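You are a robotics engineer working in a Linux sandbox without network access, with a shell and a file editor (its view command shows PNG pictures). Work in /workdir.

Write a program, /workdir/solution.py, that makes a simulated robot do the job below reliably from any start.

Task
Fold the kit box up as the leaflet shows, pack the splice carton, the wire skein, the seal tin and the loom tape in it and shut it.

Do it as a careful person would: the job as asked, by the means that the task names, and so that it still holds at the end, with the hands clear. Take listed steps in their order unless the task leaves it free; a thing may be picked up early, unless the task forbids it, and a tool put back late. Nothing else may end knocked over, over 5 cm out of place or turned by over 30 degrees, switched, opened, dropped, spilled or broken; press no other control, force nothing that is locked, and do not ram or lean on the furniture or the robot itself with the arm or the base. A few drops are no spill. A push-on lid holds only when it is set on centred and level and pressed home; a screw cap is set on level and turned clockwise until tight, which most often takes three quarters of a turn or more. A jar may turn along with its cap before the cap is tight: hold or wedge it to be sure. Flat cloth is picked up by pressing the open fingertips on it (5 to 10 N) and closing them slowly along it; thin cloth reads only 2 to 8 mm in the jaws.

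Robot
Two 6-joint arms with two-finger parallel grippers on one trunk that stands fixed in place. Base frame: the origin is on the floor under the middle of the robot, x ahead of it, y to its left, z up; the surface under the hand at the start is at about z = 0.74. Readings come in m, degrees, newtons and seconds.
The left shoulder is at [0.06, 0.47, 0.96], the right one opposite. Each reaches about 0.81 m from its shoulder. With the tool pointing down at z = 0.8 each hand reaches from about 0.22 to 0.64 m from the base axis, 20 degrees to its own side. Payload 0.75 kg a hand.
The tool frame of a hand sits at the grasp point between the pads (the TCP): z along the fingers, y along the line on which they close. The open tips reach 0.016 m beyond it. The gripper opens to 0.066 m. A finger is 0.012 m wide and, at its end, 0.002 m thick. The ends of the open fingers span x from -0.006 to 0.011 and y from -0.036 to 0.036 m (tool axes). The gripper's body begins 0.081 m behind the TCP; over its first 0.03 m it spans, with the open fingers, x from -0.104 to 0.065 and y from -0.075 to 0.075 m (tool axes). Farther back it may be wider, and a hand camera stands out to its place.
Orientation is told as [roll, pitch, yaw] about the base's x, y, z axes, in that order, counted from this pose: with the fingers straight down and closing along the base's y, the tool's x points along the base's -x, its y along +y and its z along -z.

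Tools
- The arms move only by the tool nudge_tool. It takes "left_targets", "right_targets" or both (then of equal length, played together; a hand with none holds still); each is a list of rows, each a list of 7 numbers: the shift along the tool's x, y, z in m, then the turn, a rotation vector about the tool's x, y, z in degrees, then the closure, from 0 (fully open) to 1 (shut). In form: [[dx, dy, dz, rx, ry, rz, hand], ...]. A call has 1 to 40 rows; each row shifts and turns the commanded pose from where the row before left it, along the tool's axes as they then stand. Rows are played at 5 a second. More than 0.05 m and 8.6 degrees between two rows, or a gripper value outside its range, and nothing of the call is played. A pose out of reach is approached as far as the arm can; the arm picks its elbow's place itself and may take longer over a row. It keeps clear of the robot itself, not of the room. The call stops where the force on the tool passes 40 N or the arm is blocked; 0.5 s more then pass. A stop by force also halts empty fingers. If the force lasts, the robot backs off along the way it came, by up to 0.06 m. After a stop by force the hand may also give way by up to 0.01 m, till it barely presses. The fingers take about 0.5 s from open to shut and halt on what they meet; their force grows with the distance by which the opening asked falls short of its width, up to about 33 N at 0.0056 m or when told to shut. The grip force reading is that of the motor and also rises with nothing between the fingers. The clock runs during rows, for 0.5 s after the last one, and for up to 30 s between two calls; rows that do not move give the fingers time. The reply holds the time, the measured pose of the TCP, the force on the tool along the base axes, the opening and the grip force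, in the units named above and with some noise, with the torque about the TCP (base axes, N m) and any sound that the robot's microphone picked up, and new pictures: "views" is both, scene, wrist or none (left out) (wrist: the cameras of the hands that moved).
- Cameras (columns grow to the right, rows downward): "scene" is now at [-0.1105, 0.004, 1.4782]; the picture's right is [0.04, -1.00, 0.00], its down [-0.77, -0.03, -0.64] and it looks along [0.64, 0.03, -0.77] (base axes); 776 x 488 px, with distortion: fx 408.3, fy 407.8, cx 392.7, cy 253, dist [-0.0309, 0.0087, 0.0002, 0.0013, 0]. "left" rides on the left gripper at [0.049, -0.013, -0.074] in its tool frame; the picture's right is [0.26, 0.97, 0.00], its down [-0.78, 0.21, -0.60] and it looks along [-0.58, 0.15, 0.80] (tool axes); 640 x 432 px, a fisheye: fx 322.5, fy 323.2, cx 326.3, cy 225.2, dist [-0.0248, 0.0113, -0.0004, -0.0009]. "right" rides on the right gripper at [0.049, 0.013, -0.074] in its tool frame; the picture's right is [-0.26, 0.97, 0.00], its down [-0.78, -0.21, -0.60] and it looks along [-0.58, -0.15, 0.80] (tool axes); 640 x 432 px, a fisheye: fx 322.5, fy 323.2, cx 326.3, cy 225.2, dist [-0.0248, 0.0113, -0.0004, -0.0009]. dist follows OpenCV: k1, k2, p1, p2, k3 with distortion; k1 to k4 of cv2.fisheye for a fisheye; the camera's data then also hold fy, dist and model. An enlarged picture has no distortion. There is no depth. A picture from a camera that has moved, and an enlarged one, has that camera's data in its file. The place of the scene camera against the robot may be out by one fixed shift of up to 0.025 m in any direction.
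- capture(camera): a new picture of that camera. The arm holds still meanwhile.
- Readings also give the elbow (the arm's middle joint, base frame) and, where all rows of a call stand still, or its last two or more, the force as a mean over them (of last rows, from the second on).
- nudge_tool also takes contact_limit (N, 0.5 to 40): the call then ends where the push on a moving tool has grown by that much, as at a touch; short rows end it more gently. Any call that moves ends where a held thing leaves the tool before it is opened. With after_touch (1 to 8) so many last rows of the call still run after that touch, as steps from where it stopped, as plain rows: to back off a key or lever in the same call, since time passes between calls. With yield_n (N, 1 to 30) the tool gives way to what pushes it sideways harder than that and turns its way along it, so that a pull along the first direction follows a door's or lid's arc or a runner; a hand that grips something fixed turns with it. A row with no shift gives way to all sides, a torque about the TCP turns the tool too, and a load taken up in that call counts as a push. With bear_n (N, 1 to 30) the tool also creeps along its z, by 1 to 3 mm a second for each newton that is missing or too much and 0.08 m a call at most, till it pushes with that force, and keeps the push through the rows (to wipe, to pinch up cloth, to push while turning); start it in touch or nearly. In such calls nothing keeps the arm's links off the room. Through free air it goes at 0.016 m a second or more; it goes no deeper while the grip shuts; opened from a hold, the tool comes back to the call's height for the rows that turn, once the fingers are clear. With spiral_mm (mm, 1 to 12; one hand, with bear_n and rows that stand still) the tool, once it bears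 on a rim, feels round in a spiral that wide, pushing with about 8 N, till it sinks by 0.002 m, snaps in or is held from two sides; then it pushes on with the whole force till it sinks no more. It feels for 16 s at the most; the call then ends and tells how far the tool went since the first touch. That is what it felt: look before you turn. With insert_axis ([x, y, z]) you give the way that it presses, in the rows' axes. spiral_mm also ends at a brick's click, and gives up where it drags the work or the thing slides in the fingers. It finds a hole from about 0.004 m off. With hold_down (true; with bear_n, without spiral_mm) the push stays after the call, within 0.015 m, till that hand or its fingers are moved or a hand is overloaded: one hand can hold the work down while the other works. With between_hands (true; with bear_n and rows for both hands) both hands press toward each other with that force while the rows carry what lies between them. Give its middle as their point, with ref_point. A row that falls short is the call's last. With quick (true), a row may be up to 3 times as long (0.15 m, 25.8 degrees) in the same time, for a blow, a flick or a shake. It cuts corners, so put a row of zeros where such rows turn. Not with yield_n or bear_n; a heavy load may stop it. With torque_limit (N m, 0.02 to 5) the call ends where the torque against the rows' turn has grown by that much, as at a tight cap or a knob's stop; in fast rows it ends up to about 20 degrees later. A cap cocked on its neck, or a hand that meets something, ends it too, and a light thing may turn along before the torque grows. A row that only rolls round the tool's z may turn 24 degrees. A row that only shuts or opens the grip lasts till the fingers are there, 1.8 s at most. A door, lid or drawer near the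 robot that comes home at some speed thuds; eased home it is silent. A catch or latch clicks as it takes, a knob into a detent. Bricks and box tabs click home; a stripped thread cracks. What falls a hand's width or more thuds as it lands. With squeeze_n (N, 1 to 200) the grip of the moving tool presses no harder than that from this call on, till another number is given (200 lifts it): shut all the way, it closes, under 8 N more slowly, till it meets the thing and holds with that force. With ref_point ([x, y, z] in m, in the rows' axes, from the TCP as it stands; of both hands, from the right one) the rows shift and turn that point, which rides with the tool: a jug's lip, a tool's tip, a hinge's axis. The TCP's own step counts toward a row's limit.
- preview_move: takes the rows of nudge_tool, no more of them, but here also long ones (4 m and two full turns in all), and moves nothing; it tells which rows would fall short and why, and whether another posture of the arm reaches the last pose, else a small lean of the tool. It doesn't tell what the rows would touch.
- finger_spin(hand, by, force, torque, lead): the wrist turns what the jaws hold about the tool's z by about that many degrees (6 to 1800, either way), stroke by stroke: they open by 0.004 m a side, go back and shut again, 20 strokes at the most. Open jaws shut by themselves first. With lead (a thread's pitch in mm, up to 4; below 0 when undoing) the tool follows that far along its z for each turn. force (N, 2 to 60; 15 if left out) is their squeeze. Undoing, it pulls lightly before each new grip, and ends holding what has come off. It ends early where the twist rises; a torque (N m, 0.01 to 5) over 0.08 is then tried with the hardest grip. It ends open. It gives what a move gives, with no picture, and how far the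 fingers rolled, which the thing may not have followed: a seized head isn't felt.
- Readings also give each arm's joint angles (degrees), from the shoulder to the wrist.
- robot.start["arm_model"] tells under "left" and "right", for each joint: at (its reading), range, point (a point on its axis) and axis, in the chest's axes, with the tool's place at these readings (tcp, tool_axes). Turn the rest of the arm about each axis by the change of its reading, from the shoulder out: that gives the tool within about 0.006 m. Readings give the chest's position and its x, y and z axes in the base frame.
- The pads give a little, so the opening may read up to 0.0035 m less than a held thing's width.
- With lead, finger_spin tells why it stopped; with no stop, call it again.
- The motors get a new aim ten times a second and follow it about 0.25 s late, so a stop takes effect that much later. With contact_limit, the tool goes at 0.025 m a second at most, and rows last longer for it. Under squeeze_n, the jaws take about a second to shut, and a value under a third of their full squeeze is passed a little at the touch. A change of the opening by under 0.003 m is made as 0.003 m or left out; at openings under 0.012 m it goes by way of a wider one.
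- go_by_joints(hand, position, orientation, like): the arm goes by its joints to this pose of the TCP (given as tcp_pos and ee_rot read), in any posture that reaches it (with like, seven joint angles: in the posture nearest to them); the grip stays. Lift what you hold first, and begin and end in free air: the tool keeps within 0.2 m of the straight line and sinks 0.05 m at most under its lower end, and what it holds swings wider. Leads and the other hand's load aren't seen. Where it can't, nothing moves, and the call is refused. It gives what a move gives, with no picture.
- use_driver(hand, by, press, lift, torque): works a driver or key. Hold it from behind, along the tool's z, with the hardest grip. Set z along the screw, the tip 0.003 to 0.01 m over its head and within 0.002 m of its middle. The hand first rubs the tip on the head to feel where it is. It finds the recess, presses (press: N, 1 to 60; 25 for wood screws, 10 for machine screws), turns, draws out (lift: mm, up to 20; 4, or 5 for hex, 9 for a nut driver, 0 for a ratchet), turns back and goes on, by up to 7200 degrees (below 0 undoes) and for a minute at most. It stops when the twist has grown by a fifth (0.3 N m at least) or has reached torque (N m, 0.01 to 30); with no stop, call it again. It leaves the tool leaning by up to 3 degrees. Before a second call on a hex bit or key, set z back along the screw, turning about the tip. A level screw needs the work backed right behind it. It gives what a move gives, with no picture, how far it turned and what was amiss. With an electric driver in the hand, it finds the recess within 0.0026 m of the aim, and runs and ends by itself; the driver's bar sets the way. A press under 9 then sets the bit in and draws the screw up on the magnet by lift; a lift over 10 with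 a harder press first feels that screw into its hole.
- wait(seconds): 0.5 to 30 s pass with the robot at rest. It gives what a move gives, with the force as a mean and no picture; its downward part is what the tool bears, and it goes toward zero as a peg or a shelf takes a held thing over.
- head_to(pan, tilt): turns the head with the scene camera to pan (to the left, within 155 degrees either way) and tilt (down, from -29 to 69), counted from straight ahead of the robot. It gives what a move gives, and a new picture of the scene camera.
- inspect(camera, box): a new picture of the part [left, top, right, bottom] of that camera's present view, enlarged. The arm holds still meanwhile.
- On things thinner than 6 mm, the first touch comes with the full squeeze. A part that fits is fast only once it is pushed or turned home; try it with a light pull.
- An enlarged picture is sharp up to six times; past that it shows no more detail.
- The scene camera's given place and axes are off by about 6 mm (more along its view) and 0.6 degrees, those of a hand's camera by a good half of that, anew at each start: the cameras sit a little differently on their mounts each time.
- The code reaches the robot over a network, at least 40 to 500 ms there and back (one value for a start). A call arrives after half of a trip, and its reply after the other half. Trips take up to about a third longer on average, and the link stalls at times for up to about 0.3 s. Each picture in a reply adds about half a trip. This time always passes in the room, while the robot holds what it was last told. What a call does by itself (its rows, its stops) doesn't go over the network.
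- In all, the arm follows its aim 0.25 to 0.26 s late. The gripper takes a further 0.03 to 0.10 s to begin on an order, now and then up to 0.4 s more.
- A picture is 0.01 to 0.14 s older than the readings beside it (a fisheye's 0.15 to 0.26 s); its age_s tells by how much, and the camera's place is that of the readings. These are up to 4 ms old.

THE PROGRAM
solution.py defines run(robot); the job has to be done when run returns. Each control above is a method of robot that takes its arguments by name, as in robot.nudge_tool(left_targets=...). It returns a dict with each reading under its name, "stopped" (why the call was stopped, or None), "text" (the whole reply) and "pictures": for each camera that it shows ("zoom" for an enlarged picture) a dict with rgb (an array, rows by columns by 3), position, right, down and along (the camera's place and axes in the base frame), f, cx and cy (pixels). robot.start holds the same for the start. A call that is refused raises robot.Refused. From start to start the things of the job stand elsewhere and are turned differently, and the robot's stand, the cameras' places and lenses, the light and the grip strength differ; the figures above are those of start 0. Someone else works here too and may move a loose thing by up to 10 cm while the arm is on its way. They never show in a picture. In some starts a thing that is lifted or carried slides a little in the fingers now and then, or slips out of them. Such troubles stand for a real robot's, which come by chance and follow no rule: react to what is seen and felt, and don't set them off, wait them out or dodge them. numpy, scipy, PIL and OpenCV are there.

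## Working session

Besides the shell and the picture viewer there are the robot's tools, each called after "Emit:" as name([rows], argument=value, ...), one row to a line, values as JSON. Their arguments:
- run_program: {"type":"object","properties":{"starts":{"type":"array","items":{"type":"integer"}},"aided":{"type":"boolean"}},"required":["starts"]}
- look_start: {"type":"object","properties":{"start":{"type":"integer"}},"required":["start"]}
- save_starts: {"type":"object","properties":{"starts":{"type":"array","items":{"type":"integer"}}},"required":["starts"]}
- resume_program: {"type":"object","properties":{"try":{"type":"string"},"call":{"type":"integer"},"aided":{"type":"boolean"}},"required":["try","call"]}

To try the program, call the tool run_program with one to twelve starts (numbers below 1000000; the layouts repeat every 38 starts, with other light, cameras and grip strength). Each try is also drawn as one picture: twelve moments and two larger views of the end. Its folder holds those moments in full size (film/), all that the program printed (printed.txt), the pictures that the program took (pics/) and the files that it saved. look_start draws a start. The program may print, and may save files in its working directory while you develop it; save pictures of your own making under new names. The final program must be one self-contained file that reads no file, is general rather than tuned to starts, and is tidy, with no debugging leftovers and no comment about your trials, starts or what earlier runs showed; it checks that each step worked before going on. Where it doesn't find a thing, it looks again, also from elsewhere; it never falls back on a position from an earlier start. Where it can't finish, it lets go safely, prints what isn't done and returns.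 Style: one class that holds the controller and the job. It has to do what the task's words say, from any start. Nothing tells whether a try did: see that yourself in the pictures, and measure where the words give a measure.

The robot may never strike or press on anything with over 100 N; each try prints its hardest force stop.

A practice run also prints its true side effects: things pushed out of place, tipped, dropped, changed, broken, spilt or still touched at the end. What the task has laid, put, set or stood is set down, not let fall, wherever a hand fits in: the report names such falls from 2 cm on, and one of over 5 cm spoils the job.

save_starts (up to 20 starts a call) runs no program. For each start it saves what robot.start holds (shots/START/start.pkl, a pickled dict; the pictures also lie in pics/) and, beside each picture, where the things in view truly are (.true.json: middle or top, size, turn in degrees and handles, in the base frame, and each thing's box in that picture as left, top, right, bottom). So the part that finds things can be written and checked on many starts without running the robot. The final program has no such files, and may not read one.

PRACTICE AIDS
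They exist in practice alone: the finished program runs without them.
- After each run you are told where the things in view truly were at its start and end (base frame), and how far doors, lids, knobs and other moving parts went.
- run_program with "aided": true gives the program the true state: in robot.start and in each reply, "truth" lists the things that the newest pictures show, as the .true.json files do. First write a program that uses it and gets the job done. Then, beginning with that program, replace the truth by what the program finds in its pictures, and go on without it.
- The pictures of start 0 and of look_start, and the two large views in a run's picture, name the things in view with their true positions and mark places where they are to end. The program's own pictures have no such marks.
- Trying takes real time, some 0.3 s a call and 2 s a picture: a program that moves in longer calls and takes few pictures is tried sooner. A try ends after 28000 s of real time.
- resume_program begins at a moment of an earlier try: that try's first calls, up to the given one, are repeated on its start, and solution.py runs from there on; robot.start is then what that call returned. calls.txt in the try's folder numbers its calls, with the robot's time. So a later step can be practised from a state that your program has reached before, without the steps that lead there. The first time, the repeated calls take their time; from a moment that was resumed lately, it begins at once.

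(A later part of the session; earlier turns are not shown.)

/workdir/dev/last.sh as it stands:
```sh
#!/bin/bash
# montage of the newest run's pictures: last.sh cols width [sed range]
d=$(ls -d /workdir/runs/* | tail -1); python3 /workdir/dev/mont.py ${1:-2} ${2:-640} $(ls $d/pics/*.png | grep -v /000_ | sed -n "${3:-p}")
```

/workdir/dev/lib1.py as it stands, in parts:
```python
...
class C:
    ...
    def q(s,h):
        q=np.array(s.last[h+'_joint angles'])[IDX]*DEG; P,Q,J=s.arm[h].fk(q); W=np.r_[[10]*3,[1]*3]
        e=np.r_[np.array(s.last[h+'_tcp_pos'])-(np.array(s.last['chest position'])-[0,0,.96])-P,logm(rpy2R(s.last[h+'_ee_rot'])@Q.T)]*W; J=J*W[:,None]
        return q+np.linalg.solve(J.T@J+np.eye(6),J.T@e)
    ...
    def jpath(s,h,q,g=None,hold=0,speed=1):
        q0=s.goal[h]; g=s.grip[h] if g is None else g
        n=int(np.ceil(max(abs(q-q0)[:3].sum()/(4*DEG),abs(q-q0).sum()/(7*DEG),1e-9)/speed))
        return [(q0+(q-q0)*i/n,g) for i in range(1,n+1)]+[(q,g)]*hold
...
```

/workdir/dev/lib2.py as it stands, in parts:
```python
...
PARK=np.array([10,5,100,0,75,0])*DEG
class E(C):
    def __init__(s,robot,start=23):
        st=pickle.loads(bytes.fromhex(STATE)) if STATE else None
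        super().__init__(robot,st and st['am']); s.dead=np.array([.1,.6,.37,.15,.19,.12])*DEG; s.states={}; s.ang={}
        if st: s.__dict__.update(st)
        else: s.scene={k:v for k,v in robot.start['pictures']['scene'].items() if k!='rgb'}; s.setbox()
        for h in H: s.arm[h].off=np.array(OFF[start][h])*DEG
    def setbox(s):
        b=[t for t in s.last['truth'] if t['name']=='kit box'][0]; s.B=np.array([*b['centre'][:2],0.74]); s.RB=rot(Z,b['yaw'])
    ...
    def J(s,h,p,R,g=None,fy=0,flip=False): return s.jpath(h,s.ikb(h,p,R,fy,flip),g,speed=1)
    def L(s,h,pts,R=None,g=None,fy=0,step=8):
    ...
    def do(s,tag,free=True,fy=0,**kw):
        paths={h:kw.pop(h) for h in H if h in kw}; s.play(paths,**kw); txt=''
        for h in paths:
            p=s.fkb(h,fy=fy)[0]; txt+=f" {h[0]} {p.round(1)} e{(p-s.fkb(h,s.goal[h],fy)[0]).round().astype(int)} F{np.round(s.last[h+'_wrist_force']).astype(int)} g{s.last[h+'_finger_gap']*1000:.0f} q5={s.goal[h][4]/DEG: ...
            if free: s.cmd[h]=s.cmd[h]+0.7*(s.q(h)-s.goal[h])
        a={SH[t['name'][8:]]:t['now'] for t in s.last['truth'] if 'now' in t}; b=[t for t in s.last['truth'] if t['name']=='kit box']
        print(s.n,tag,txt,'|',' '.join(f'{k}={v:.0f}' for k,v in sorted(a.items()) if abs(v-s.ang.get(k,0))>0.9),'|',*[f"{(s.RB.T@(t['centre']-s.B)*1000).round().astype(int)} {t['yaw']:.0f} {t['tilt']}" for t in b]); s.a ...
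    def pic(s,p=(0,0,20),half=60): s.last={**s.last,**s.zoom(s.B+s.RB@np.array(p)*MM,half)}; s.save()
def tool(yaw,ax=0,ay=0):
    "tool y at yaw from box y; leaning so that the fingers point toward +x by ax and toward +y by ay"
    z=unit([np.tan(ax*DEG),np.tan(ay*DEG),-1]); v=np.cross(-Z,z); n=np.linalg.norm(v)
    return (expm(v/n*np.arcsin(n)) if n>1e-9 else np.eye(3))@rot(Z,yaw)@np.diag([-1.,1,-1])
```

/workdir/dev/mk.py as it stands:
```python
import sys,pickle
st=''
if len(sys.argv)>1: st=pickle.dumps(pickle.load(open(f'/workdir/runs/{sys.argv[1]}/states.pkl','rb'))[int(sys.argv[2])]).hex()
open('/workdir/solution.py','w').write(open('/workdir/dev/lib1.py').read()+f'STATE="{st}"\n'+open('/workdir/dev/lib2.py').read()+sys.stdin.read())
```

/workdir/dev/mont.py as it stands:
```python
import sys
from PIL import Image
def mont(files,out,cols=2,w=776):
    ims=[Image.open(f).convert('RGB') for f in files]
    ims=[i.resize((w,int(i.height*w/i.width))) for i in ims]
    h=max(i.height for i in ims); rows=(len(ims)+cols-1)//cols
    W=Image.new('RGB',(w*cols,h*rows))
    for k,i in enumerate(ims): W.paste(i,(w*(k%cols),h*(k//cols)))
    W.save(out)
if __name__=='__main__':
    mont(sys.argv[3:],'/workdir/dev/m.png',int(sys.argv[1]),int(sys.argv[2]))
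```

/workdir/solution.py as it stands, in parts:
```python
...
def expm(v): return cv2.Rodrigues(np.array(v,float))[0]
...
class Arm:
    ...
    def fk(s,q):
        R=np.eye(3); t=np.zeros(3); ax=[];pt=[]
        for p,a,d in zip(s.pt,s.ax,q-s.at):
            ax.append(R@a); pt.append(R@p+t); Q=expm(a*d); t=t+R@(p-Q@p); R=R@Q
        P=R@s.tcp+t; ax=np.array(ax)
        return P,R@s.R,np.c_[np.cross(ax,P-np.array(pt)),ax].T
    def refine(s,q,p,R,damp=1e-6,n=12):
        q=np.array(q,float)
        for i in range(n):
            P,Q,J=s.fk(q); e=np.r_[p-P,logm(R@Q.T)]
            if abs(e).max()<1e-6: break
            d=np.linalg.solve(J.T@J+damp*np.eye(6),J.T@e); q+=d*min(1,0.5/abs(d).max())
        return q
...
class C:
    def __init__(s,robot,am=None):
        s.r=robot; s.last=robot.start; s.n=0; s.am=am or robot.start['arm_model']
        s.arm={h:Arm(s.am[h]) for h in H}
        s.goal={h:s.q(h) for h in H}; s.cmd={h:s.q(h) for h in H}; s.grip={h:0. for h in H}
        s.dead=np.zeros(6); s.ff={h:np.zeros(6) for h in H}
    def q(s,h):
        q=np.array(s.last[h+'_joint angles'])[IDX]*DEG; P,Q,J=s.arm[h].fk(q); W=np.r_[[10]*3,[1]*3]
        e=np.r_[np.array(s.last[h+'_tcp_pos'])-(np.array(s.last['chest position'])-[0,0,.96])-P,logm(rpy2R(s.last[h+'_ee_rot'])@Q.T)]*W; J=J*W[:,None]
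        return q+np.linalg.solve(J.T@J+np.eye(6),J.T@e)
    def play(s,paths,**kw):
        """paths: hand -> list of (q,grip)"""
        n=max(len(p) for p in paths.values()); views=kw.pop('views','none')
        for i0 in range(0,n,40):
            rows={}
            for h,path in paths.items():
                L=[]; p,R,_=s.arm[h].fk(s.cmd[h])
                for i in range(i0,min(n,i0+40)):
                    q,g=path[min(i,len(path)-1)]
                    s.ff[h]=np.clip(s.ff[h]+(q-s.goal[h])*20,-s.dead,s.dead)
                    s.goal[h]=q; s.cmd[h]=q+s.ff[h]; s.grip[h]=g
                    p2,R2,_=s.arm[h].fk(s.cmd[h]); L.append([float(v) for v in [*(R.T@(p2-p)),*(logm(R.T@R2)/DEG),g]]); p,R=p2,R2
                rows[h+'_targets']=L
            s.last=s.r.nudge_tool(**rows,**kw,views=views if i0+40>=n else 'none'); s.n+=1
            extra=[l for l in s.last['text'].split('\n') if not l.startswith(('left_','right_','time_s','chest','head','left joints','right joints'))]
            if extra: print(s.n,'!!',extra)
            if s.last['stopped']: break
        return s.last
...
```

View /workdir/dev/m.png

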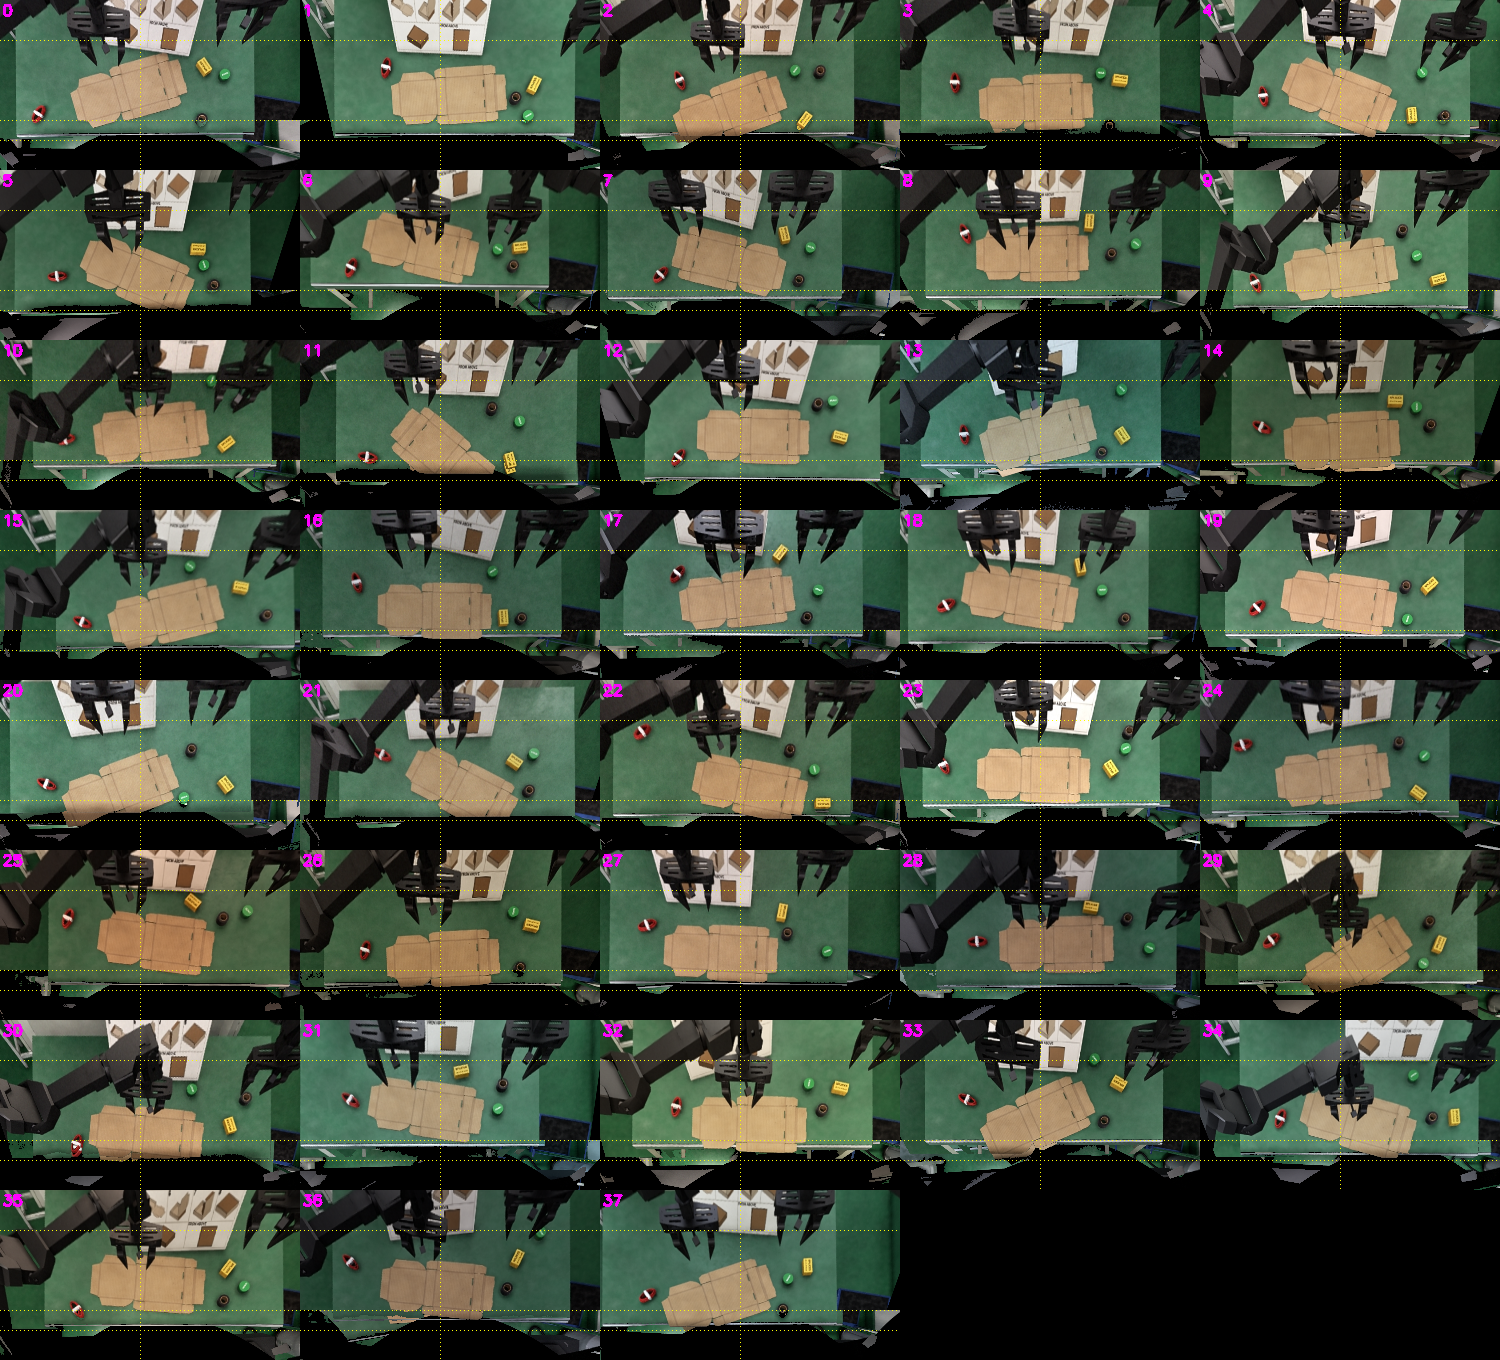

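```bash
cd /workdir; python3 - <<'E'
s=open('dev/lib2.py').read()
s=s.replace("            if free:","            s.rec[h]=(s.q(h),s.goal[h],np.r_[s.last[h+'_wrist_force'],s.last[h+'_torque']])\n            if free:").replace("s.ang={}","s.ang={}; s.rec={}")
open('dev/lib2.py','w').write(s)
E
python3 dev/mk.py <<'E'
def run(robot):
    c=E(robot); l,r=H
    c.do('park',left=c.jpath(l,PARK),right=c.jpath(r,PARK))
    RL=tool(60,0,-15); RR=tool(-90,-12,5); fy=33
    c.do('above',left=c.J(l,[40,110,40],RL,1),right=c.J(r,[156,-50,60],RR,0,fy),fy=fy)
    for z in (10,3,-6):
        c.do('press',z>3,left=c.L(l,[40,110,z]))
    for z in (8,-3): c.do('down',z>3,right=c.L(r,[156,-50,z],fy=fy),fy=fy)
    c.setbox()
    c.do('in',0,right=c.L(r,[138,-50,-2],fy=fy),fy=fy)
    c.do('in',0,right=c.L(r,[130,-50,-2],fy=fy),fy=fy,views='wrist'); c.pic()
    arc=lambda a,rad=38:[91.5+rad*np.cos(a*DEG),-50,rad*np.sin(a*DEG)]
    a0=0
    for a in (10,20,35,50,70,90,50,110,60,130,70):
        c.do(f'arc{a}',0,right=c.L(r,[arc(t) for t in np.linspace(a0,a,5)[1:]],fy=fy,step=5),fy=fy); a0=a
        if a in(35,110): c.pic()
    c.pic()
E
```

```text
(no output)
```

Emit:
run_program(starts=[23], aided=true)

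```text
start 23: the program crashed; ended at 8 s after 1 calls; force stops 0; side effects: none; picture: runs/008_start23/film.png
truly, at the start (base frame, m): kit box middle [0.432, -0.057, 0.741], turned -1.0 degrees; splice carton middle [0.453, -0.357, 0.75], turned 33.0 degrees; kit box inside top [0.432, -0.056, 0.743], turned -1.0 degrees; wire skein middle [0.481, 0.477, 0.749], turned 26.0 degrees; seal tin middle [0.55, -0.429, 0.749], turned 114.0 degrees; loom tape middle [0.636, -0.446, 0.749], turned 163.0 degrees; kit box left back ear middle [0.319, 0.066, 0.741], turned to 0.0 degrees (shut 90.0, open 0.0); kit box back wall middle [0.435, 0.063, 0.741], turned to -0.0 degrees (shut 90.0, open 0.0); kit box left side middle [0.316, -0.054, 0.741], turned to 0.0 degrees (shut 90.0, open 0.0); kit box inner wall middle [0.427, -0.232, 0.741], turned to 0.0 degrees (shut 90.0, open 0.0); kit box left lid wing middle [0.332, 0.185, 0.741], turned to 0.0 degrees (shut 90.0, open 0.0); kit box wall top middle [0.428, -0.206, 0.741], turned to -0.0 degrees (shut 90.0, open 0.0); kit box lid middle [0.438, 0.179, 0.741], turned to 0.0 degrees (shut 90.0, open 0.0); kit box left front ear middle [0.313, -0.177, 0.741], turned to -0.0 degrees (shut 90.0, open 0.0); kit box front wall middle [0.429, -0.178, 0.741], turned to -0.0 degrees (shut 90.0, open 0.0); kit box right back ear middle [0.55, 0.06, 0.741], turned to 0.0 degrees (shut 90.0, open 0.0)
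truly, at the end (base frame, m): kit box middle [0.432, -0.057, 0.741], turned -1.0 degrees; splice carton middle [0.453, -0.357, 0.75], turned 33.0 degrees; kit box inside top [0.432, -0.056, 0.743], turned -1.0 degrees; wire skein middle [0.481, 0.477, 0.749], turned 26.0 degrees; seal tin middle [0.55, -0.429, 0.749], turned 114.0 degrees; loom tape middle [0.636, -0.446, 0.749], turned 163.0 degrees; kit box lid flap middle [0.441, 0.29, 0.741], turned to 0.0 degrees (shut 90.0, open 0.0); kit box inner wall middle [0.427, -0.232, 0.741], turned to 0.0 degrees (shut 90.0, open 0.0); kit box wall top middle [0.428, -0.206, 0.741], turned to -0.0 degrees (shut 90.0, open 0.0); kit box front wall middle [0.429, -0.178, 0.741], turned to -0.0 degrees (shut 90.0, open 0.0); kit box lid middle [0.438, 0.179, 0.741], turned to 0.0 degrees (shut 90.0, open 0.0); kit box left lid wing middle [0.332, 0.185, 0.741], turned to 0.0 degrees (shut 90.0, open 0.0); kit box right front ear middle [0.544, -0.183, 0.741], turned to -0.0 degrees (shut 90.0, open 0.0); kit box right lid wing middle [0.544, 0.179, 0.741], turned to 0.0 degrees (shut 90.0, open 0.0); kit box left front ear middle [0.313, -0.177, 0.741], turned to -0.0 degrees (shut 90.0, open 0.0); kit box back wall middle [0.435, 0.063, 0.741], turned to -0.0 degrees (shut 90.0, open 0.0)
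truly, parts that move: kit box left back ear turns from 90 (shut) to 0 (open) degrees: 0 at the start, 0 to 0 on the way, 0 at the end; kit box back wall turns from 90 (shut) to 0 (open) degrees: -0 at the start, -0 to -0 on the way, -0 at the end; kit box left side turns from 90 (shut) to 0 (open) degrees: 0 at the start, 0 to 0 on the way, 0 at the end; kit box inner wall turns from 90 (shut) to 0 (open) degrees: 0 at the start, 0 to 0 on the way, 0 at the end; kit box left lid wing turns from 90 (shut) to 0 (open) degrees: 0 at the start, 0 to 0 on the way, 0 at the end; kit box wall top turns from 90 (shut) to 0 (open) degrees: -0 at the start, -0 to -0 on the way, -0 at the end; kit box lid turns from 90 (shut) to 0 (open) degrees: 0 at the start, 0 to 0 on the way, 0 at the end; kit box left front ear turns from 90 (shut) to 0 (open) degrees: -0 at the start, -0 to -0 on the way, -0 at the end
1 park  l [-17.6 460.2 218.1] e[-1  0 -4] F[ 3 -1  0] g66 q5=75 r [   4.7 -338.1  218.4] e[ 1  1 -2] F[-2  0  0] g66 q5=75 |  | [0 0 1] -1 0
Traceback (most recent call last):
  File "solution.py", line 129, in run
    c.do('above',left=c.J(l,[40,110,40],RL,1),right=c.J(r,[156,-50,60],RR,0,fy),fy=fy)
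                                                    ~~~^^^^^^^^^^^^^^^^^^^^^^^^
  File "solution.py", line 102, in J
    def J(s,h,p,R,g=None,fy=0,flip=False): return s.jpath(h,s.ikb(h,p,R,fy,flip),g,speed=1)
                                                            ~~~~~^^^^^^^^^^^^^^^
  File "solution.py", line 99, in ikb
    R=s.RB@R; return s.arm[h].ik(s.B+s.RB@np.array(p)*MM-R@(TIP+Y*fy*MM),R,flip)-s.arm[h].off
                     ~~~~~~~~~~~^^^^^^^^^^^^^^^^^^^^^^^^^^^^^^^^^^^^^^^^^^^^^^^^
  File "solution.py", line 40, in ik
    q=np.r_[s.at[:3]+planar(w)-planar(s.pt[4]-s.pt[1]),0,0,0]
                     ~~~~~~^^^
  File "solution.py", line 38, in planar
    if d>a+b: raise ValueError('reach')
              ^^^^^^^^^^^^^^^^^^^^^^^^^
ValueError: reach
```

```bash
cd /workdir; cat > dev/mock.py <<'E'
"""Kinematic stand-in used only to catch reach and syntax errors in experiment scripts."""
import sys,pickle,json,os,io,contextlib,runpy
sys.path.insert(0,'/workdir/dev'); from lib1 import *
from scipy.spatial.transform import Rotation
class Mock:
    def __init__(s,start,st):
        s.start=pickle.load(open(f'/workdir/shots/{start}/start.pkl','rb')); s.start['truth']=json.load(open(f'/workdir/shots/{start}/pics/000_scene.true.json'))['things']
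        s.arm={h:Arm(s.start['arm_model'][h]) for h in H}; s.q={h:(st['cmd'][h] if st else s.arm[h].at).copy() for h in H}; s.n=st['n'] if st else 0; s.start=s.reply()
    def reply(s):
        r=dict(s.start)
        for h in H:
            p,R,_=s.arm[h].fk(s.q[h]); r[h+'_tcp_pos']=p; r[h+'_ee_rot']=Rotation.from_matrix(R@np.diag([-1.,1,-1])).as_euler('xyz',degrees=True); r[h+'_joint angles']=np.insert(s.q[h]/DEG,2,0)
        return r
    def nudge_tool(s,**kw):
        s.n+=1
        for h in H:
            w=None
            for row in kw.get(h+'_targets',[]):
                row=np.array(row); assert np.linalg.norm(row[:3])<=0.05 and np.linalg.norm(row[3:6])<=8.6,row
                p,R,_=s.arm[h].fk(s.q[h]); q=s.q[h]=s.arm[h].refine(s.q[h],p+R@row[:3],R@expm(row[3:6]*DEG))
                if abs(q[4])<14*DEG or q[2]<24*DEG or (q<s.arm[h].lim[:,0]+.07).any() or (q>s.arm[h].lim[:,1]-.07).any(): w=q/DEG
            if w is not None: print('WARN',s.n,h,w.round(),file=sys.stderr)
        return s.reply()
    def __getattr__(s,n):
        def f(**kw): s.n+=1; return s.reply()
        return f
os.makedirs('/tmp/mock',exist_ok=True); os.chdir('/tmp/mock'); m=runpy.run_path('/workdir/solution.py')
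out=io.StringIO()
try:
    with contextlib.redirect_stdout(out): m['run'](Mock(int(sys.argv[1]) if len(sys.argv)>1 else 23,pickle.loads(bytes.fromhex(m['STATE'])) if m['STATE'] else None))
    print('mock ok')
except Exception as e:
    import traceback; print(out.getvalue()[-200:]); print([l for l in traceback.format_exc().split('\n') if 'in run' in l],repr(e))
E
echo "import os; os.system('python3 /workdir/dev/mock.py')" >> dev/mk.py
python3 dev/mk.py <<'E'
def run(robot):
    c=E(robot); l,r=H
    c.do('park',left=c.jpath(l,PARK),right=c.jpath(r,PARK))
    RL=tool(60,5,-15); RR=tool(-90,0,22); fy=33; y=-70
    c.do('above',left=c.J(l,[40,110,40],RL,1),right=c.J(r,[156,y,60],RR,0,fy),fy=fy)
    for z in (10,3,-6):
        c.do('press',z>3,left=c.L(l,[40,110,z]))
    c.setbox()
    for z in (8,-3): c.do('down',z>3,right=c.L(r,[150,y,z],fy=fy),fy=fy)
    c.do('in',0,right=c.L(r,[138,y,-2],fy=fy),fy=fy)
    c.do('in',0,right=c.L(r,[130,y,-2],fy=fy),fy=fy,views='wrist'); c.pic()
    arc=lambda a,rad=38:[91.5+rad*np.cos(a*DEG),y,rad*np.sin(a*DEG)]
    a0=0
    for a in (10,20,35,50,70,90,50,110,60,130,70):
        c.do(f'arc{a}',0,right=c.L(r,[arc(t) for t in np.linspace(a0,a,5)[1:]],fy=fy,step=5),fy=fy); a0=a
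        if a in(35,110): c.pic()
    c.pic()
E
```

```text
mock ok
```

Emit:
run_program(starts=[23], aided=true)

```text
start 23: the program ran to its end; ended at 46 s after 24 calls; force stops 0; side effects: rk box back is still touched; picture: runs/009_start23/film.png
truly, at the start (base frame, m): kit box middle [0.432, -0.057, 0.741], turned -1.0 degrees; splice carton middle [0.453, -0.357, 0.75], turned 33.0 degrees; kit box inside top [0.432, -0.056, 0.743], turned -1.0 degrees; wire skein middle [0.481, 0.477, 0.749], turned 26.0 degrees; seal tin middle [0.55, -0.429, 0.749], turned 114.0 degrees; loom tape middle [0.636, -0.446, 0.749], turned 163.0 degrees; kit box left back ear middle [0.319, 0.066, 0.741], turned to 0.0 degrees (shut 90.0, open 0.0); kit box back wall middle [0.435, 0.063, 0.741], turned to -0.0 degrees (shut 90.0, open 0.0); kit box left side middle [0.316, -0.054, 0.741], turned to 0.0 degrees (shut 90.0, open 0.0); kit box inner wall middle [0.427, -0.232, 0.741], turned to 0.0 degrees (shut 90.0, open 0.0); kit box left lid wing middle [0.332, 0.185, 0.741], turned to 0.0 degrees (shut 90.0, open 0.0); kit box wall top middle [0.428, -0.206, 0.741], turned to -0.0 degrees (shut 90.0, open 0.0); kit box lid middle [0.438, 0.179, 0.741], turned to 0.0 degrees (shut 90.0, open 0.0); kit box left front ear middle [0.313, -0.177, 0.741], turned to -0.0 degrees (shut 90.0, open 0.0); kit box front wall middle [0.429, -0.178, 0.741], turned to -0.0 degrees (shut 90.0, open 0.0); kit box right back ear middle [0.55, 0.06, 0.741], turned to 0.0 degrees (shut 90.0, open 0.0)
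truly, at the end (base frame, m): kit box middle [0.432, -0.06, 0.741], turned -3.0 degrees; splice carton middle [0.453, -0.357, 0.75], turned 33.0 degrees; kit box inside top [0.432, -0.058, 0.743], turned -3.0 degrees; wire skein middle [0.481, 0.477, 0.749], turned 26.0 degrees; seal tin middle [0.55, -0.429, 0.749], turned 114.0 degrees; loom tape middle [0.636, -0.446, 0.749], turned 163.0 degrees; kit box back wall middle [0.439, 0.061, 0.741], turned to -0.0 degrees (shut 90.0, open 0.0); kit box right front ear middle [0.54, -0.189, 0.742], turned to 0.0 degrees (shut 90.0, open 0.0); kit box right back ear middle [0.554, 0.054, 0.742], turned to 0.0 degrees (shut 90.0, open 0.0); kit box front wall middle [0.425, -0.18, 0.742], turned to 0.0 degrees (shut 90.0, open 0.0); kit box right side middle [0.547, -0.066, 0.742], turned to 0.0 degrees (shut 90.0, open 0.0); kit box wall top middle [0.423, -0.208, 0.742], turned to -0.0 degrees (shut 90.0, open 0.0); kit box lid middle [0.445, 0.176, 0.741], turned to 0.0 degrees (shut 90.0, open 0.0); kit box inner wall middle [0.422, -0.235, 0.742], turned to -0.0 degrees (shut 90.0, open 0.0); kit box right lid wing middle [0.551, 0.173, 0.742], turned to 0.0 degrees (shut 90.0, open 0.0); kit box left back ear middle [0.323, 0.067, 0.742], turned to 0.0 degrees (shut 90.0, open 0.0)
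truly, parts that move: kit box left back ear turns from 90 (shut) to 0 (open) degrees: 0 at the start, 0 to 0 on the way, 0 at the end; kit box back wall turns from 90 (shut) to 0 (open) degrees: -0 at the start, -0 to -0 on the way, -0 at the end; kit box left side turns from 90 (shut) to 0 (open) degrees: 0 at the start, 0 to 0 on the way, 0 at the end; kit box inner wall turns from 90 (shut) to 0 (open) degrees: 0 at the start, 0 to 0 on the way, -0 at the end; kit box left lid wing turns from 90 (shut) to 0 (open) degrees: 0 at the start, 0 to 0 on the way, 0 at the end; kit box wall top turns from 90 (shut) to 0 (open) degrees: -0 at the start, -0 to -0 on the way, -0 at the end; kit box lid turns from 90 (shut) to 0 (open) degrees: 0 at the start, 0 to 0 on the way, 0 at the end; kit box left front ear turns from 90 (shut) to 0 (open) degrees: -0 at the start, -0 to -0 on the way, -0 at the end
1 park  l [-17.6 460.8 218. ] e[-1  0 -4] F[ 3 -1  0] g66 q5=75 r [   4.9 -337.8  218.2] e[ 1  1 -2] F[-2  0  0] g66 q5=75 |  | [0 0 1] -1 0
2 above  l [ 12.6 127.5  31.6] e[ 1  2 -2] F[-3  2  1] g0 q5=50 r [156.5 -71.8  57. ] e[ 1 -2 -3] F[-3 -2  0] g66 q5=64 |  | [0 0 1] -1 0
3 press  l [ 40.  110.1  10.3] e[0 0 0] F[0 0 0] g0 q5=46 |  | [0 0 1] -1 0
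4 press  l [ 39.1 109.7   3. ] e[-1  0  0] F[-2  2  1] g0 q5=46 |  | [0 0 1] -1 0
5 press  l [ 42.4 106.8   1.7] e[ 2 -3  8] F[-3  3  6] g0 q5=45 |  | [ 2 -3  1] -2 0
6 down  r [149.1 -69.6   7.5] e[-1  0  0] F[0 0 1] g66 q5=58 |  | [0 0 1] -2 0
7 down  r [153.1 -68.7   7.3] e[ 3  1 10] F[-7 -6 13] g66 q5=57 |  | [2 0 1] -1 0
8 in  r [146.6 -72.5   8.7] e[ 9 -3 11] F[5 4 4] g66 q5=54 |  | [0 0 1] -2 0
9 in  r [141.1 -74.7   8.5] e[11 -5 11] F[6 2 5] g66 q5=53 |  | [-1  0  1] -3 0
11 arc10  r [132.6 -75.8   7.7] e[ 4 -6  1] F[4 2 1] g66 q5=54 |  | [-3  1  1] -3 0
12 arc20  r [125.5 -73.9   7.1] e[-2 -4 -6] F[ 4  2 -2] g66 q5=54 |  | [-3  1  1] -3 0
13 arc35  r [122.3 -73.7  16.4] e[ 0 -4 -5] F[ 5  3 -1] g66 q5=54 |  | [-3  1  1] -3 0
15 arc50  r [115.2 -73.3  23.7] e[-1 -3 -5] F[ 4  2 -2] g66 q5=54 |  | [-3  0  1] -3 0
16 arc70  r [103.3 -72.8  30.5] e[-1 -3 -5] F[ 4  1 -1] g66 q5=52 |  | [-3  0  1] -3 0
17 arc90  r [ 90.6 -72.5  33.7] e[-1 -2 -4] F[ 4  2 -2] g66 q5=51 |  | [-3  0  1] -3 0
18 arc50  r [115.6 -70.4  29.2] e[0 0 0] F[-3 -1  0] g66 q5=54 |  | [-2  0  1] -3 0
19 arc110  r [ 77.5 -72.5  31.4] e[-1 -3 -4] F[ 4  2 -2] g66 q5=49 |  | [-2  0  1] -3 0
21 arc60  r [109.9 -70.6  33.5] e[-1 -1  1] F[-2 -2  1] g66 q5=53 |  | [-2  0  1] -3 0
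22 arc130  r [ 67.2 -73.   25.6] e[ 0 -3 -3] F[ 3  1 -2] g66 q5=46 |  | [-2  0  1] -3 0
23 arc70  r [104.6 -71.4  36.3] e[ 0 -1  1] F[-3 -2  0] g66 q5=52 |  | [-2  0  1] -3 0
```

```bash
cd /workdir; python3 dev/mk.py 009_start23 5 <<'E'
def run(robot):
    c=E(robot); l,r=H
    RR=tool(-90,-11,27); fy=33; y=-75
    c.setbox()
    for z in (8,-2): c.do('down',z>3,right=c.L(r,[150,y,z],RR,fy=fy),fy=fy)
    c.do('in',0,right=c.L(r,[138,y,-1],fy=fy),fy=fy)
    c.do('in',0,right=c.L(r,[130,y,-1],fy=fy),fy=fy,views='wrist'); c.pic()
    arc=lambda a,rad=38:[91.5+rad*np.cos(a*DEG),y,rad*np.sin(a*DEG)]
    a0=0
    for a in (10,20,35,50,70,90,50,110,60,130,70):
        c.do(f'arc{a}',0,right=c.L(r,[arc(t) for t in np.linspace(a0,a,5)[1:]],fy=fy,step=5),fy=fy); a0=a
        if a in(35,110): c.pic()
    c.pic()
E
```

```text
mock ok
```

Emit:
resume_program(try="runs/009_start23", call=5, aided=true)

```text
start 23: the program ran to its end; ended at 47 s after 19 calls; force stops 0; side effects: rk box back is still touched; picture: runs/010_start23/film.png
truly, at the start (base frame, m): kit box middle [0.432, -0.057, 0.741], turned -1.0 degrees; splice carton middle [0.453, -0.357, 0.75], turned 33.0 degrees; kit box inside top [0.432, -0.056, 0.743], turned -1.0 degrees; wire skein middle [0.481, 0.477, 0.749], turned 26.0 degrees; seal tin middle [0.55, -0.429, 0.749], turned 114.0 degrees; loom tape middle [0.636, -0.446, 0.749], turned 163.0 degrees; kit box left back ear middle [0.319, 0.066, 0.741], turned to 0.0 degrees (shut 90.0, open 0.0); kit box back wall middle [0.435, 0.063, 0.741], turned to -0.0 degrees (shut 90.0, open 0.0); kit box left side middle [0.316, -0.054, 0.741], turned to 0.0 degrees (shut 90.0, open 0.0); kit box inner wall middle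 [0.427, -0.232, 0.741], turned to 0.0 degrees (shut 90.0, open 0.0); kit box left lid wing middle [0.332, 0.185, 0.741], turned to 0.0 degrees (shut 90.0, open 0.0); kit box wall top middle [0.428, -0.206, 0.741], turned to -0.0 degrees (shut 90.0, open 0.0); kit box lid middle [0.438, 0.179, 0.741], turned to 0.0 degrees (shut 90.0, open 0.0); kit box left front ear middle [0.313, -0.177, 0.741], turned to -0.0 degrees (shut 90.0, open 0.0); kit box front wall middle [0.429, -0.178, 0.741], turned to -0.0 degrees (shut 90.0, open 0.0); kit box right back ear middle [0.55, 0.06, 0.741], turned to 0.0 degrees (shut 90.0, open 0.0)
truly, at the end (base frame, m): kit box middle [0.427, -0.058, 0.741], turned -6.0 degrees; splice carton middle [0.453, -0.357, 0.75], turned 33.0 degrees; kit box inside top [0.427, -0.056, 0.743], turned -6.0 degrees; wire skein middle [0.481, 0.477, 0.749], turned 26.0 degrees; seal tin middle [0.55, -0.429, 0.749], turned 114.0 degrees; loom tape middle [0.636, -0.446, 0.749], turned 163.0 degrees; kit box back wall middle [0.439, 0.062, 0.741], turned to -0.0 degrees (shut 90.0, open 0.0); kit box right front ear middle [0.53, -0.191, 0.742], turned to 0.0 degrees (shut 90.0, open 0.0); kit box right back ear middle [0.554, 0.051, 0.742], turned to 0.4 degrees (shut 90.0, open 0.0); kit box front wall middle [0.415, -0.178, 0.742], turned to 0.0 degrees (shut 90.0, open 0.0); kit box right side middle [0.542, -0.069, 0.741], turned to 0.0 degrees (shut 90.0, open 0.0); kit box wall top middle [0.413, -0.205, 0.742], turned to -0.0 degrees (shut 90.0, open 0.0); kit box lid middle [0.45, 0.177, 0.741], turned to 0.0 degrees (shut 90.0, open 0.0); kit box inner wall middle [0.41, -0.232, 0.742], turned to -0.0 degrees (shut 90.0, open 0.0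); kit box right lid wing middle [0.556, 0.17, 0.742], turned to 0.0 degrees (shut 90.0, open 0.0); kit box left back ear middle [0.324, 0.073, 0.742], turned to 0.4 degrees (shut 90.0, open 0.0)
truly, parts that move: kit box left back ear turns from 90 (shut) to 0 (open) degrees: 0 at the start, 0 to 0.4 on the way, 0.4 at the end; kit box back wall turns from 90 (shut) to 0 (open) degrees: -0 at the start, -0 to -0 on the way, -0 at the end; kit box left side turns from 90 (shut) to 0 (open) degrees: 0 at the start, 0 to 0 on the way, 0 at the end; kit box inner wall turns from 90 (shut) to 0 (open) degrees: 0 at the start, 0 to 0 on the way, -0 at the end; kit box left lid wing turns from 90 (shut) to 0 (open) degrees: 0 at the start, 0 to 0 on the way, 0 at the end; kit box wall top turns from 90 (shut) to 0 (open) degrees: -0 at the start, -0 to -0 on the way, -0 at the end; kit box lid turns from 90 (shut) to 0 (open) degrees: 0 at the start, 0 to 0 on the way, 0 at the end; kit box left front ear turns from 90 (shut) to 0 (open) degrees: -0 at the start, -0 to -0 on the way, -0 at the end
6 down  r [149.2 -74.6   7.7] e[-1  0  0] F[-4 -2  1] g66 q5=72 |  | [0 0 1] -2 0
7 down  r [151.4 -73.8   5.2] e[1 1 7] F[-10  -7  11] g65 q5=71 |  | [0 0 1] -2 0
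8 in  r [145.5 -77.2   5.3] e[ 7 -2  6] F[8 4 2] g66 q5=68 |  | [0 0 1] -2 0
9 in  r [139.6 -80.1   5.1] e[10 -5  6] F[9 2 3] g66 q5=66 |  | [-2  0  2] -3 0
11 arc10  r [133.7 -82.4   5.1] e[ 5 -7 -2] F[ 6  2 -1] g66 q5=67 |  | [-5  2  2] -4 0
12 arc20  r [129.8 -82.3   7.8] e[ 3 -7 -5] F[ 5  2 -2] g66 q5=67 |  | [-7  2  2] -6 0
13 arc35  r [123.1 -78.   16.6] e[ 0 -3 -5] F[ 4  1 -2] g66 q5=67 |  | [-7  2  1] -6 0
15 arc50  r [115.2 -78.5  22.5] e[-1 -3 -7] F[ 5  2 -1] g66 q5=66 |  | [-7  2  1] -6 0
16 arc70  r [102.8 -77.2  28.7] e[-2 -2 -7] F[ 4  2 -2] g66 q5=65 |  | [-7  2  1] -6 0
17 arc90  r [ 90.9 -77.4  32.3] e[-1 -2 -6] F[ 4  2 -2] g66 q5=63 |  | [-7  2  1] -6 0
18 arc50  r [116.2 -75.1  28.7] e[0 0 0] F[-4 -1  1] g66 q5=66 |  | [-7  2  1] -6 0
19 arc110  r [ 76.9 -77.1  30.1] e[-2 -2 -6] F[ 4  2 -2] g66 q5=61 |  | [-7  2  1] -6 0
21 arc60  r [110.5 -75.1  33.4] e[0 0 0] F[-4 -2  1] g66 q5=66 |  | [-7  2  1] -6 0
22 arc130  r [ 66.5 -77.1  24.9] e[-1 -2 -4] F[ 4  2 -2] g66 q5=58 |  | [-7  2  1] -6 0
23 arc70  r [104.2 -75.8  35.7] e[ 0 -1  0] F[-3 -1  1] g66 q5=65 |  | [-7  2  1] -6 0
```

```bash
cd /workdir; dev/last.sh 2 700 1,2p
```

```text
(no output)
```

View /workdir/dev/m.png

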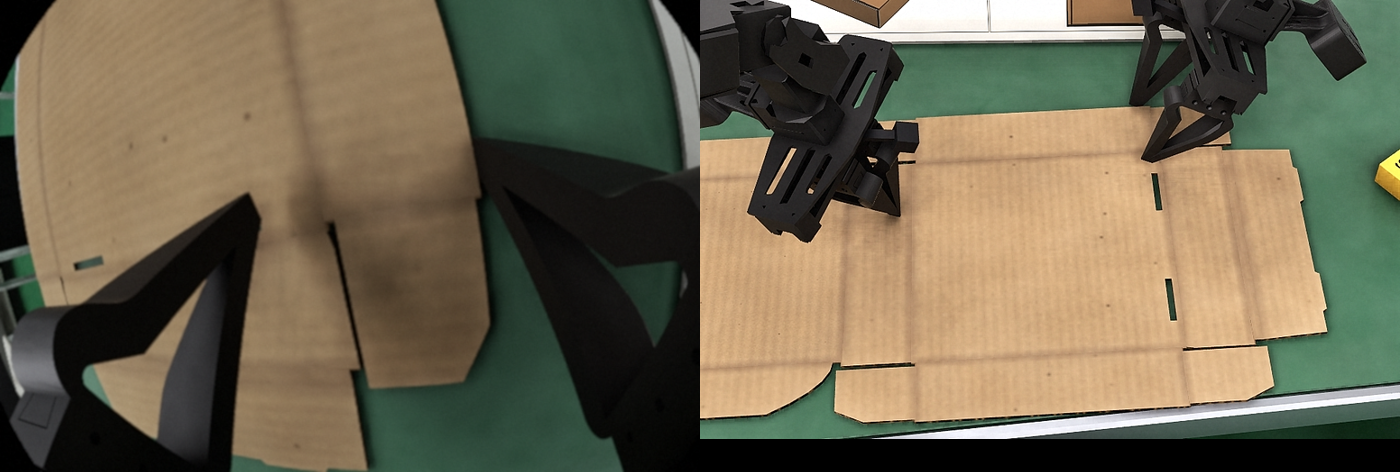

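```bash
cd /workdir; python3 dev/mk.py 009_start23 5 <<'E'
def run(robot):
    c=E(robot); l,r=H
    RR=tool(-90,-10,30); fy=33; y=-55
    c.do('up',1,left=c.L(l,[[40,110,20],[10,-10,20],[10,-10,8]],tool(60,15,-30)))
    c.do('press',0,left=c.L(l,[7,-6,-10]))
    c.setbox()
    for z in (10,2): c.do('down',z>3,right=c.L(r,[148,y,z],RR,fy=fy),fy=fy)
    c.do('in',0,right=c.L(r,[136,y,3],fy=fy),fy=fy)
    c.do('in',0,right=c.L(r,[126,y,3],fy=fy),fy=fy,views='wrist'); c.pic()
    arc=lambda a,rad=35:[91.5+rad*np.cos(a*DEG),y,3+rad*np.sin(a*DEG)]
    a0=0
    for a in (10,20,35,50,70,90,50,110,60,130,70):
        c.do(f'arc{a}',0,right=c.L(r,[arc(t) for t in np.linspace(a0,a,5)[1:]],fy=fy,step=5),fy=fy); a0=a
        if a in(35,110): c.pic()
    c.pic()
E
```

```text
mock ok
```

Emit:
resume_program(try="runs/009_start23", call=5, aided=true)

```text
start 23: the program ran to its end; ended at 53 s after 21 calls; force stops 0; side effects: rk box is still touched; picture: runs/011_start23/film.png
truly, at the start (base frame, m): kit box middle [0.432, -0.057, 0.741], turned -1.0 degrees; splice carton middle [0.453, -0.357, 0.75], turned 33.0 degrees; kit box inside top [0.432, -0.056, 0.743], turned -1.0 degrees; wire skein middle [0.481, 0.477, 0.749], turned 26.0 degrees; seal tin middle [0.55, -0.429, 0.749], turned 114.0 degrees; loom tape middle [0.636, -0.446, 0.749], turned 163.0 degrees; kit box left back ear middle [0.319, 0.066, 0.741], turned to 0.0 degrees (shut 90.0, open 0.0); kit box back wall middle [0.435, 0.063, 0.741], turned to -0.0 degrees (shut 90.0, open 0.0); kit box left side middle [0.316, -0.054, 0.741], turned to 0.0 degrees (shut 90.0, open 0.0); kit box inner wall middle [0.427, -0.232, 0.741], turned to 0.0 degrees (shut 90.0, open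 0.0); kit box left lid wing middle [0.332, 0.185, 0.741], turned to 0.0 degrees (shut 90.0, open 0.0); kit box wall top middle [0.428, -0.206, 0.741], turned to -0.0 degrees (shut 90.0, open 0.0); kit box lid middle [0.438, 0.179, 0.741], turned to 0.0 degrees (shut 90.0, open 0.0); kit box left front ear middle [0.313, -0.177, 0.741], turned to -0.0 degrees (shut 90.0, open 0.0); kit box front wall middle [0.429, -0.178, 0.741], turned to -0.0 degrees (shut 90.0, open 0.0); kit box right back ear middle [0.55, 0.06, 0.741], turned to 0.0 degrees (shut 90.0, open 0.0)
truly, at the end (base frame, m): kit box middle [0.427, -0.062, 0.741], turned -5.0 degrees; splice carton middle [0.453, -0.357, 0.75], turned 33.0 degrees; kit box inside top [0.427, -0.061, 0.743], turned -5.0 degrees; wire skein middle [0.481, 0.477, 0.749], turned 26.0 degrees; seal tin middle [0.55, -0.429, 0.749], turned 114.0 degrees; loom tape middle [0.636, -0.446, 0.749], turned 163.0 degrees; kit box right side middle [0.542, -0.072, 0.742], turned to 0.4 degrees (shut 90.0, open 0.0); kit box right front ear middle [0.531, -0.194, 0.742], turned to 0.0 degrees (shut 90.0, open 0.0); kit box front wall middle [0.416, -0.183, 0.742], turned to 0.0 degrees (shut 90.0, open 0.0); kit box back wall middle [0.437, 0.058, 0.741], turned to 0.0 degrees (shut 90.0, open 0.0); kit box left side middle [0.312, -0.052, 0.742], turned to 0.0 degrees (shut 90.0, open 0.0); kit box wall top middle [0.414, -0.21, 0.742], turned to -0.0 degrees (shut 90.0, open 0.0); kit box inner wall middle [0.412, -0.237, 0.742], turned to -0.0 degrees (shut 90.0, open 0.0); kit box right back ear middle [0.552, 0.048, 0.742], turned to 0.0 degrees (shut 90.0, open 0.0); kit box left back ear middle [0.322, 0.068, 0.742],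 turned to 0.0 degrees (shut 90.0, open 0.0); kit box left front ear middle [0.301, -0.174, 0.742], turned to 0.0 degrees (shut 90.0, open 0.0)
truly, parts that move: kit box left back ear turns from 90 (shut) to 0 (open) degrees: 0 at the start, 0 to 0 on the way, 0 at the end; kit box back wall turns from 90 (shut) to 0 (open) degrees: -0 at the start, -0 to -0 on the way, 0 at the end; kit box left side turns from 90 (shut) to 0 (open) degrees: 0 at the start, 0 to 0 on the way, 0 at the end; kit box inner wall turns from 90 (shut) to 0 (open) degrees: 0 at the start, 0 to 0 on the way, -0 at the end; kit box left lid wing turns from 90 (shut) to 0 (open) degrees: 0 at the start, 0 to 0 on the way, 0 at the end; kit box wall top turns from 90 (shut) to 0 (open) degrees: -0 at the start, -0 to -0 on the way, -0 at the end; kit box lid turns from 90 (shut) to 0 (open) degrees: 0 at the start, 0 to 0 on the way, 0 at the end; kit box left front ear turns from 90 (shut) to 0 (open) degrees: -0 at the start, -0 to -0 on the way, 0 at the end
6 up  l [11.  -9.9  8.7] e[1 0 1] F[-2  2  1] g0 q5=28 |  | [ 1 -1  2] -1 0
7 press  l [ 10.5 -12.1   1.1] e[ 4 -6 11] F[-2  2 13] g0 q5=25 |  | [ 2 -3  1] -1 0
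8 down  r [147.  -56.2   9.7] e[-1 -1  0] F[-4 -2  2] g66 q5=70 |  | [0 0 1] -1 0
9 down  r [149.9 -53.7   5.4] e[2 1 3] F[-4 -3  5] g66 q5=70 |  | [0 0 1] -1 0
10 in  r [142.4 -58.2   5.3] e[ 6 -3  2] F[7 2 0] g66 q5=67 |  | [0 0 1] -1 0
11 in  r [137.2 -63.6   5.3] e[11 -9  2] F[10  3  0] g66 q5=65 |  | [-4 -1  1] -3 0
13 arc10  r [133.7 -66.5   5.3] e[  8 -11  -4] F[ 6  0 -1] g66 q5=65 |  | [-6 -2  1] -4 0
14 arc20  r [132.3 -67.4   8.4] e[  8 -12  -7] F[ 9  2 -3] g66 q5=65 | Sf=4 | [-6 -2  1] -4 0
15 arc35  r [117.1 -53.8  15.5] e[-3  1 -8] F[ 4  3 -2] g66 q5=65 | Sf=0 | [-7 -2  1] -5 0
17 arc50  r [112.3 -55.3  23.5] e[-2  0 -6] F[ 4  2 -1] g66 q5=65 |  | [-7 -2  1] -5 0
18 arc70  r [103.5 -56.1  28.9] e[ 0 -1 -7] F[ 5  2 -2] g66 q5=63 |  | [-7 -2  1] -5 0
19 arc90  r [ 90.  -56.1  32. ] e[-2 -1 -6] F[ 4  2 -1] g66 q5=61 |  | [-7 -2  1] -5 0
20 arc50  r [113.6 -54.   30.5] e[0 1 1] F[-4 -3  1] g66 q5=65 |  | [-7 -2  1] -5 0
21 arc110  r [ 78.  -56.9  30.7] e[-1 -2 -5] F[ 4  2 -2] g66 q5=59 |  | [-7 -2  1] -5 0
23 arc60  r [108.2 -54.5  32.9] e[-1  0  0] F[-3 -2  1] g66 q5=64 |  | [-7 -2  1] -5 0
24 arc130  r [ 68.2 -56.6  25. ] e[-1 -2 -5] F[ 3  1 -1] g66 q5=57 |  | [-7 -2  1] -5 0
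25 arc70  r [102.5 -53.8  35.7] e[-1  1  0] F[-3 -2  1] g66 q5=63 |  | [-7 -2  1] -5 0
```

```bash
cd /workdir; cat > dev/stiff.py <<'E'
import sys,pickle,glob; sys.path.insert(0,'dev')
from lib1 import *
from scipy.optimize import least_squares
np.set_printoptions(precision=2)
D=[];seen=set()
for f in sorted(glob.glob('runs/*/states.pkl')):
    for n,st in pickle.load(open(f,'rb')).items():
        for h,r in st.get('rec',{}).items():
            q,g,W=r[:3]
            if q.tobytes() in seen: continue
            seen.add(q.tobytes()); J=Arm(st['am'][h]).fk(q)[2]; D.append((q-g-st['ff'][h],J,W))
E=np.array([d[0] for d in D]); T=np.array([d[1].T@d[2] for d in D])
for j in range(6):
    k=(E[:,j]@T[:,j])/(E[:,j]@E[:,j]); print(j,'k %.1f'%k,'inv %.1f'%((T[:,j]@T[:,j])/(E[:,j]@T[:,j])),'corr %.2f'%np.corrcoef(E[:,j],T[:,j])[0,1],'max',(abs(E[:,j]).max()/DEG).round(1),abs(T[:,j]).max().round(2))
for i in np.argsort(-np.linalg.norm(E,axis=1))[:8]: print(E[i]/DEG,T[i],D[i][2])
E
python3 dev/stiff.py
```

```text
0 k 74.8 inv 103.5 corr 0.81 max 1.4 2.22
1 k 30.5 inv 448.6 corr 0.39 max 1.5 7.72
2 k 137.3 inv 288.7 corr 0.71 max 1.1 3.83
3 k 7.7 inv 64.8 corr 0.34 max 1.1 0.62
4 k 81.7 inv 305.0 corr 0.53 max 1.0 2.27
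5 k 1.3 inv 22.8 corr 0.24 max 1.2 0.12
[-1.44  1.47 -0.89 -0.07 -0.11  0.06] [-2.22  0.05 -1.88 -0.26 -1.99  0.03] [ 9.    1.7  -3.4   0.01 -0.08 -0.08]
[ 0.04 -1.07 -1.13  1.01  0.08 -1.17] [ 0.55 -7.72 -3.83  0.24 -0.81 -0.05] [-2.    1.6  12.7   0.05  0.06 -0.08]
[-1.36  1.13 -0.76 -0.03 -0.08  0.09] [-2.13 -0.64 -1.51 -0.25 -1.36 -0.01] [ 6.   -0.2  -1.1   0.08 -0.15 -0.08]
[-0.17 -1.28 -0.18  0.46  1.05  0.05] [-0.19 -5.3  -0.58  0.35  2.    0.01] [-7.1  -5.5  13.1  -0.03  0.52  0.18]
[-0.42  0.94  0.08  1.06 -0.13 -0.88] [ 0.22  0.   -0.86  0.13 -0.5   0.04] [ 2.9  -1.2   0.4   0.04  0.11  0.04]
[-0.08 -0.48 -0.17 -1.02  0.79  0.94] [ 0.33 -0.19  0.59  0.02  0.49 -0.  ] [-2.3   2.4   1.4   0.06  0.04 -0.01]
[-1.22  0.49 -0.52 -0.08 -0.64  0.09] [-2.19 -1.97 -3.2   0.03 -2.23 -0.06] [10.4   2.6  -0.5  -0.01 -0.11  0.01]
[-0.23  1.43 -0.55  0.1  -0.02 -0.02] [-0.49  0.12 -1.07  0.04 -0.95 -0.01] [ 4.6   2.3  -1.8  -0.04  0.06  0.05]
```

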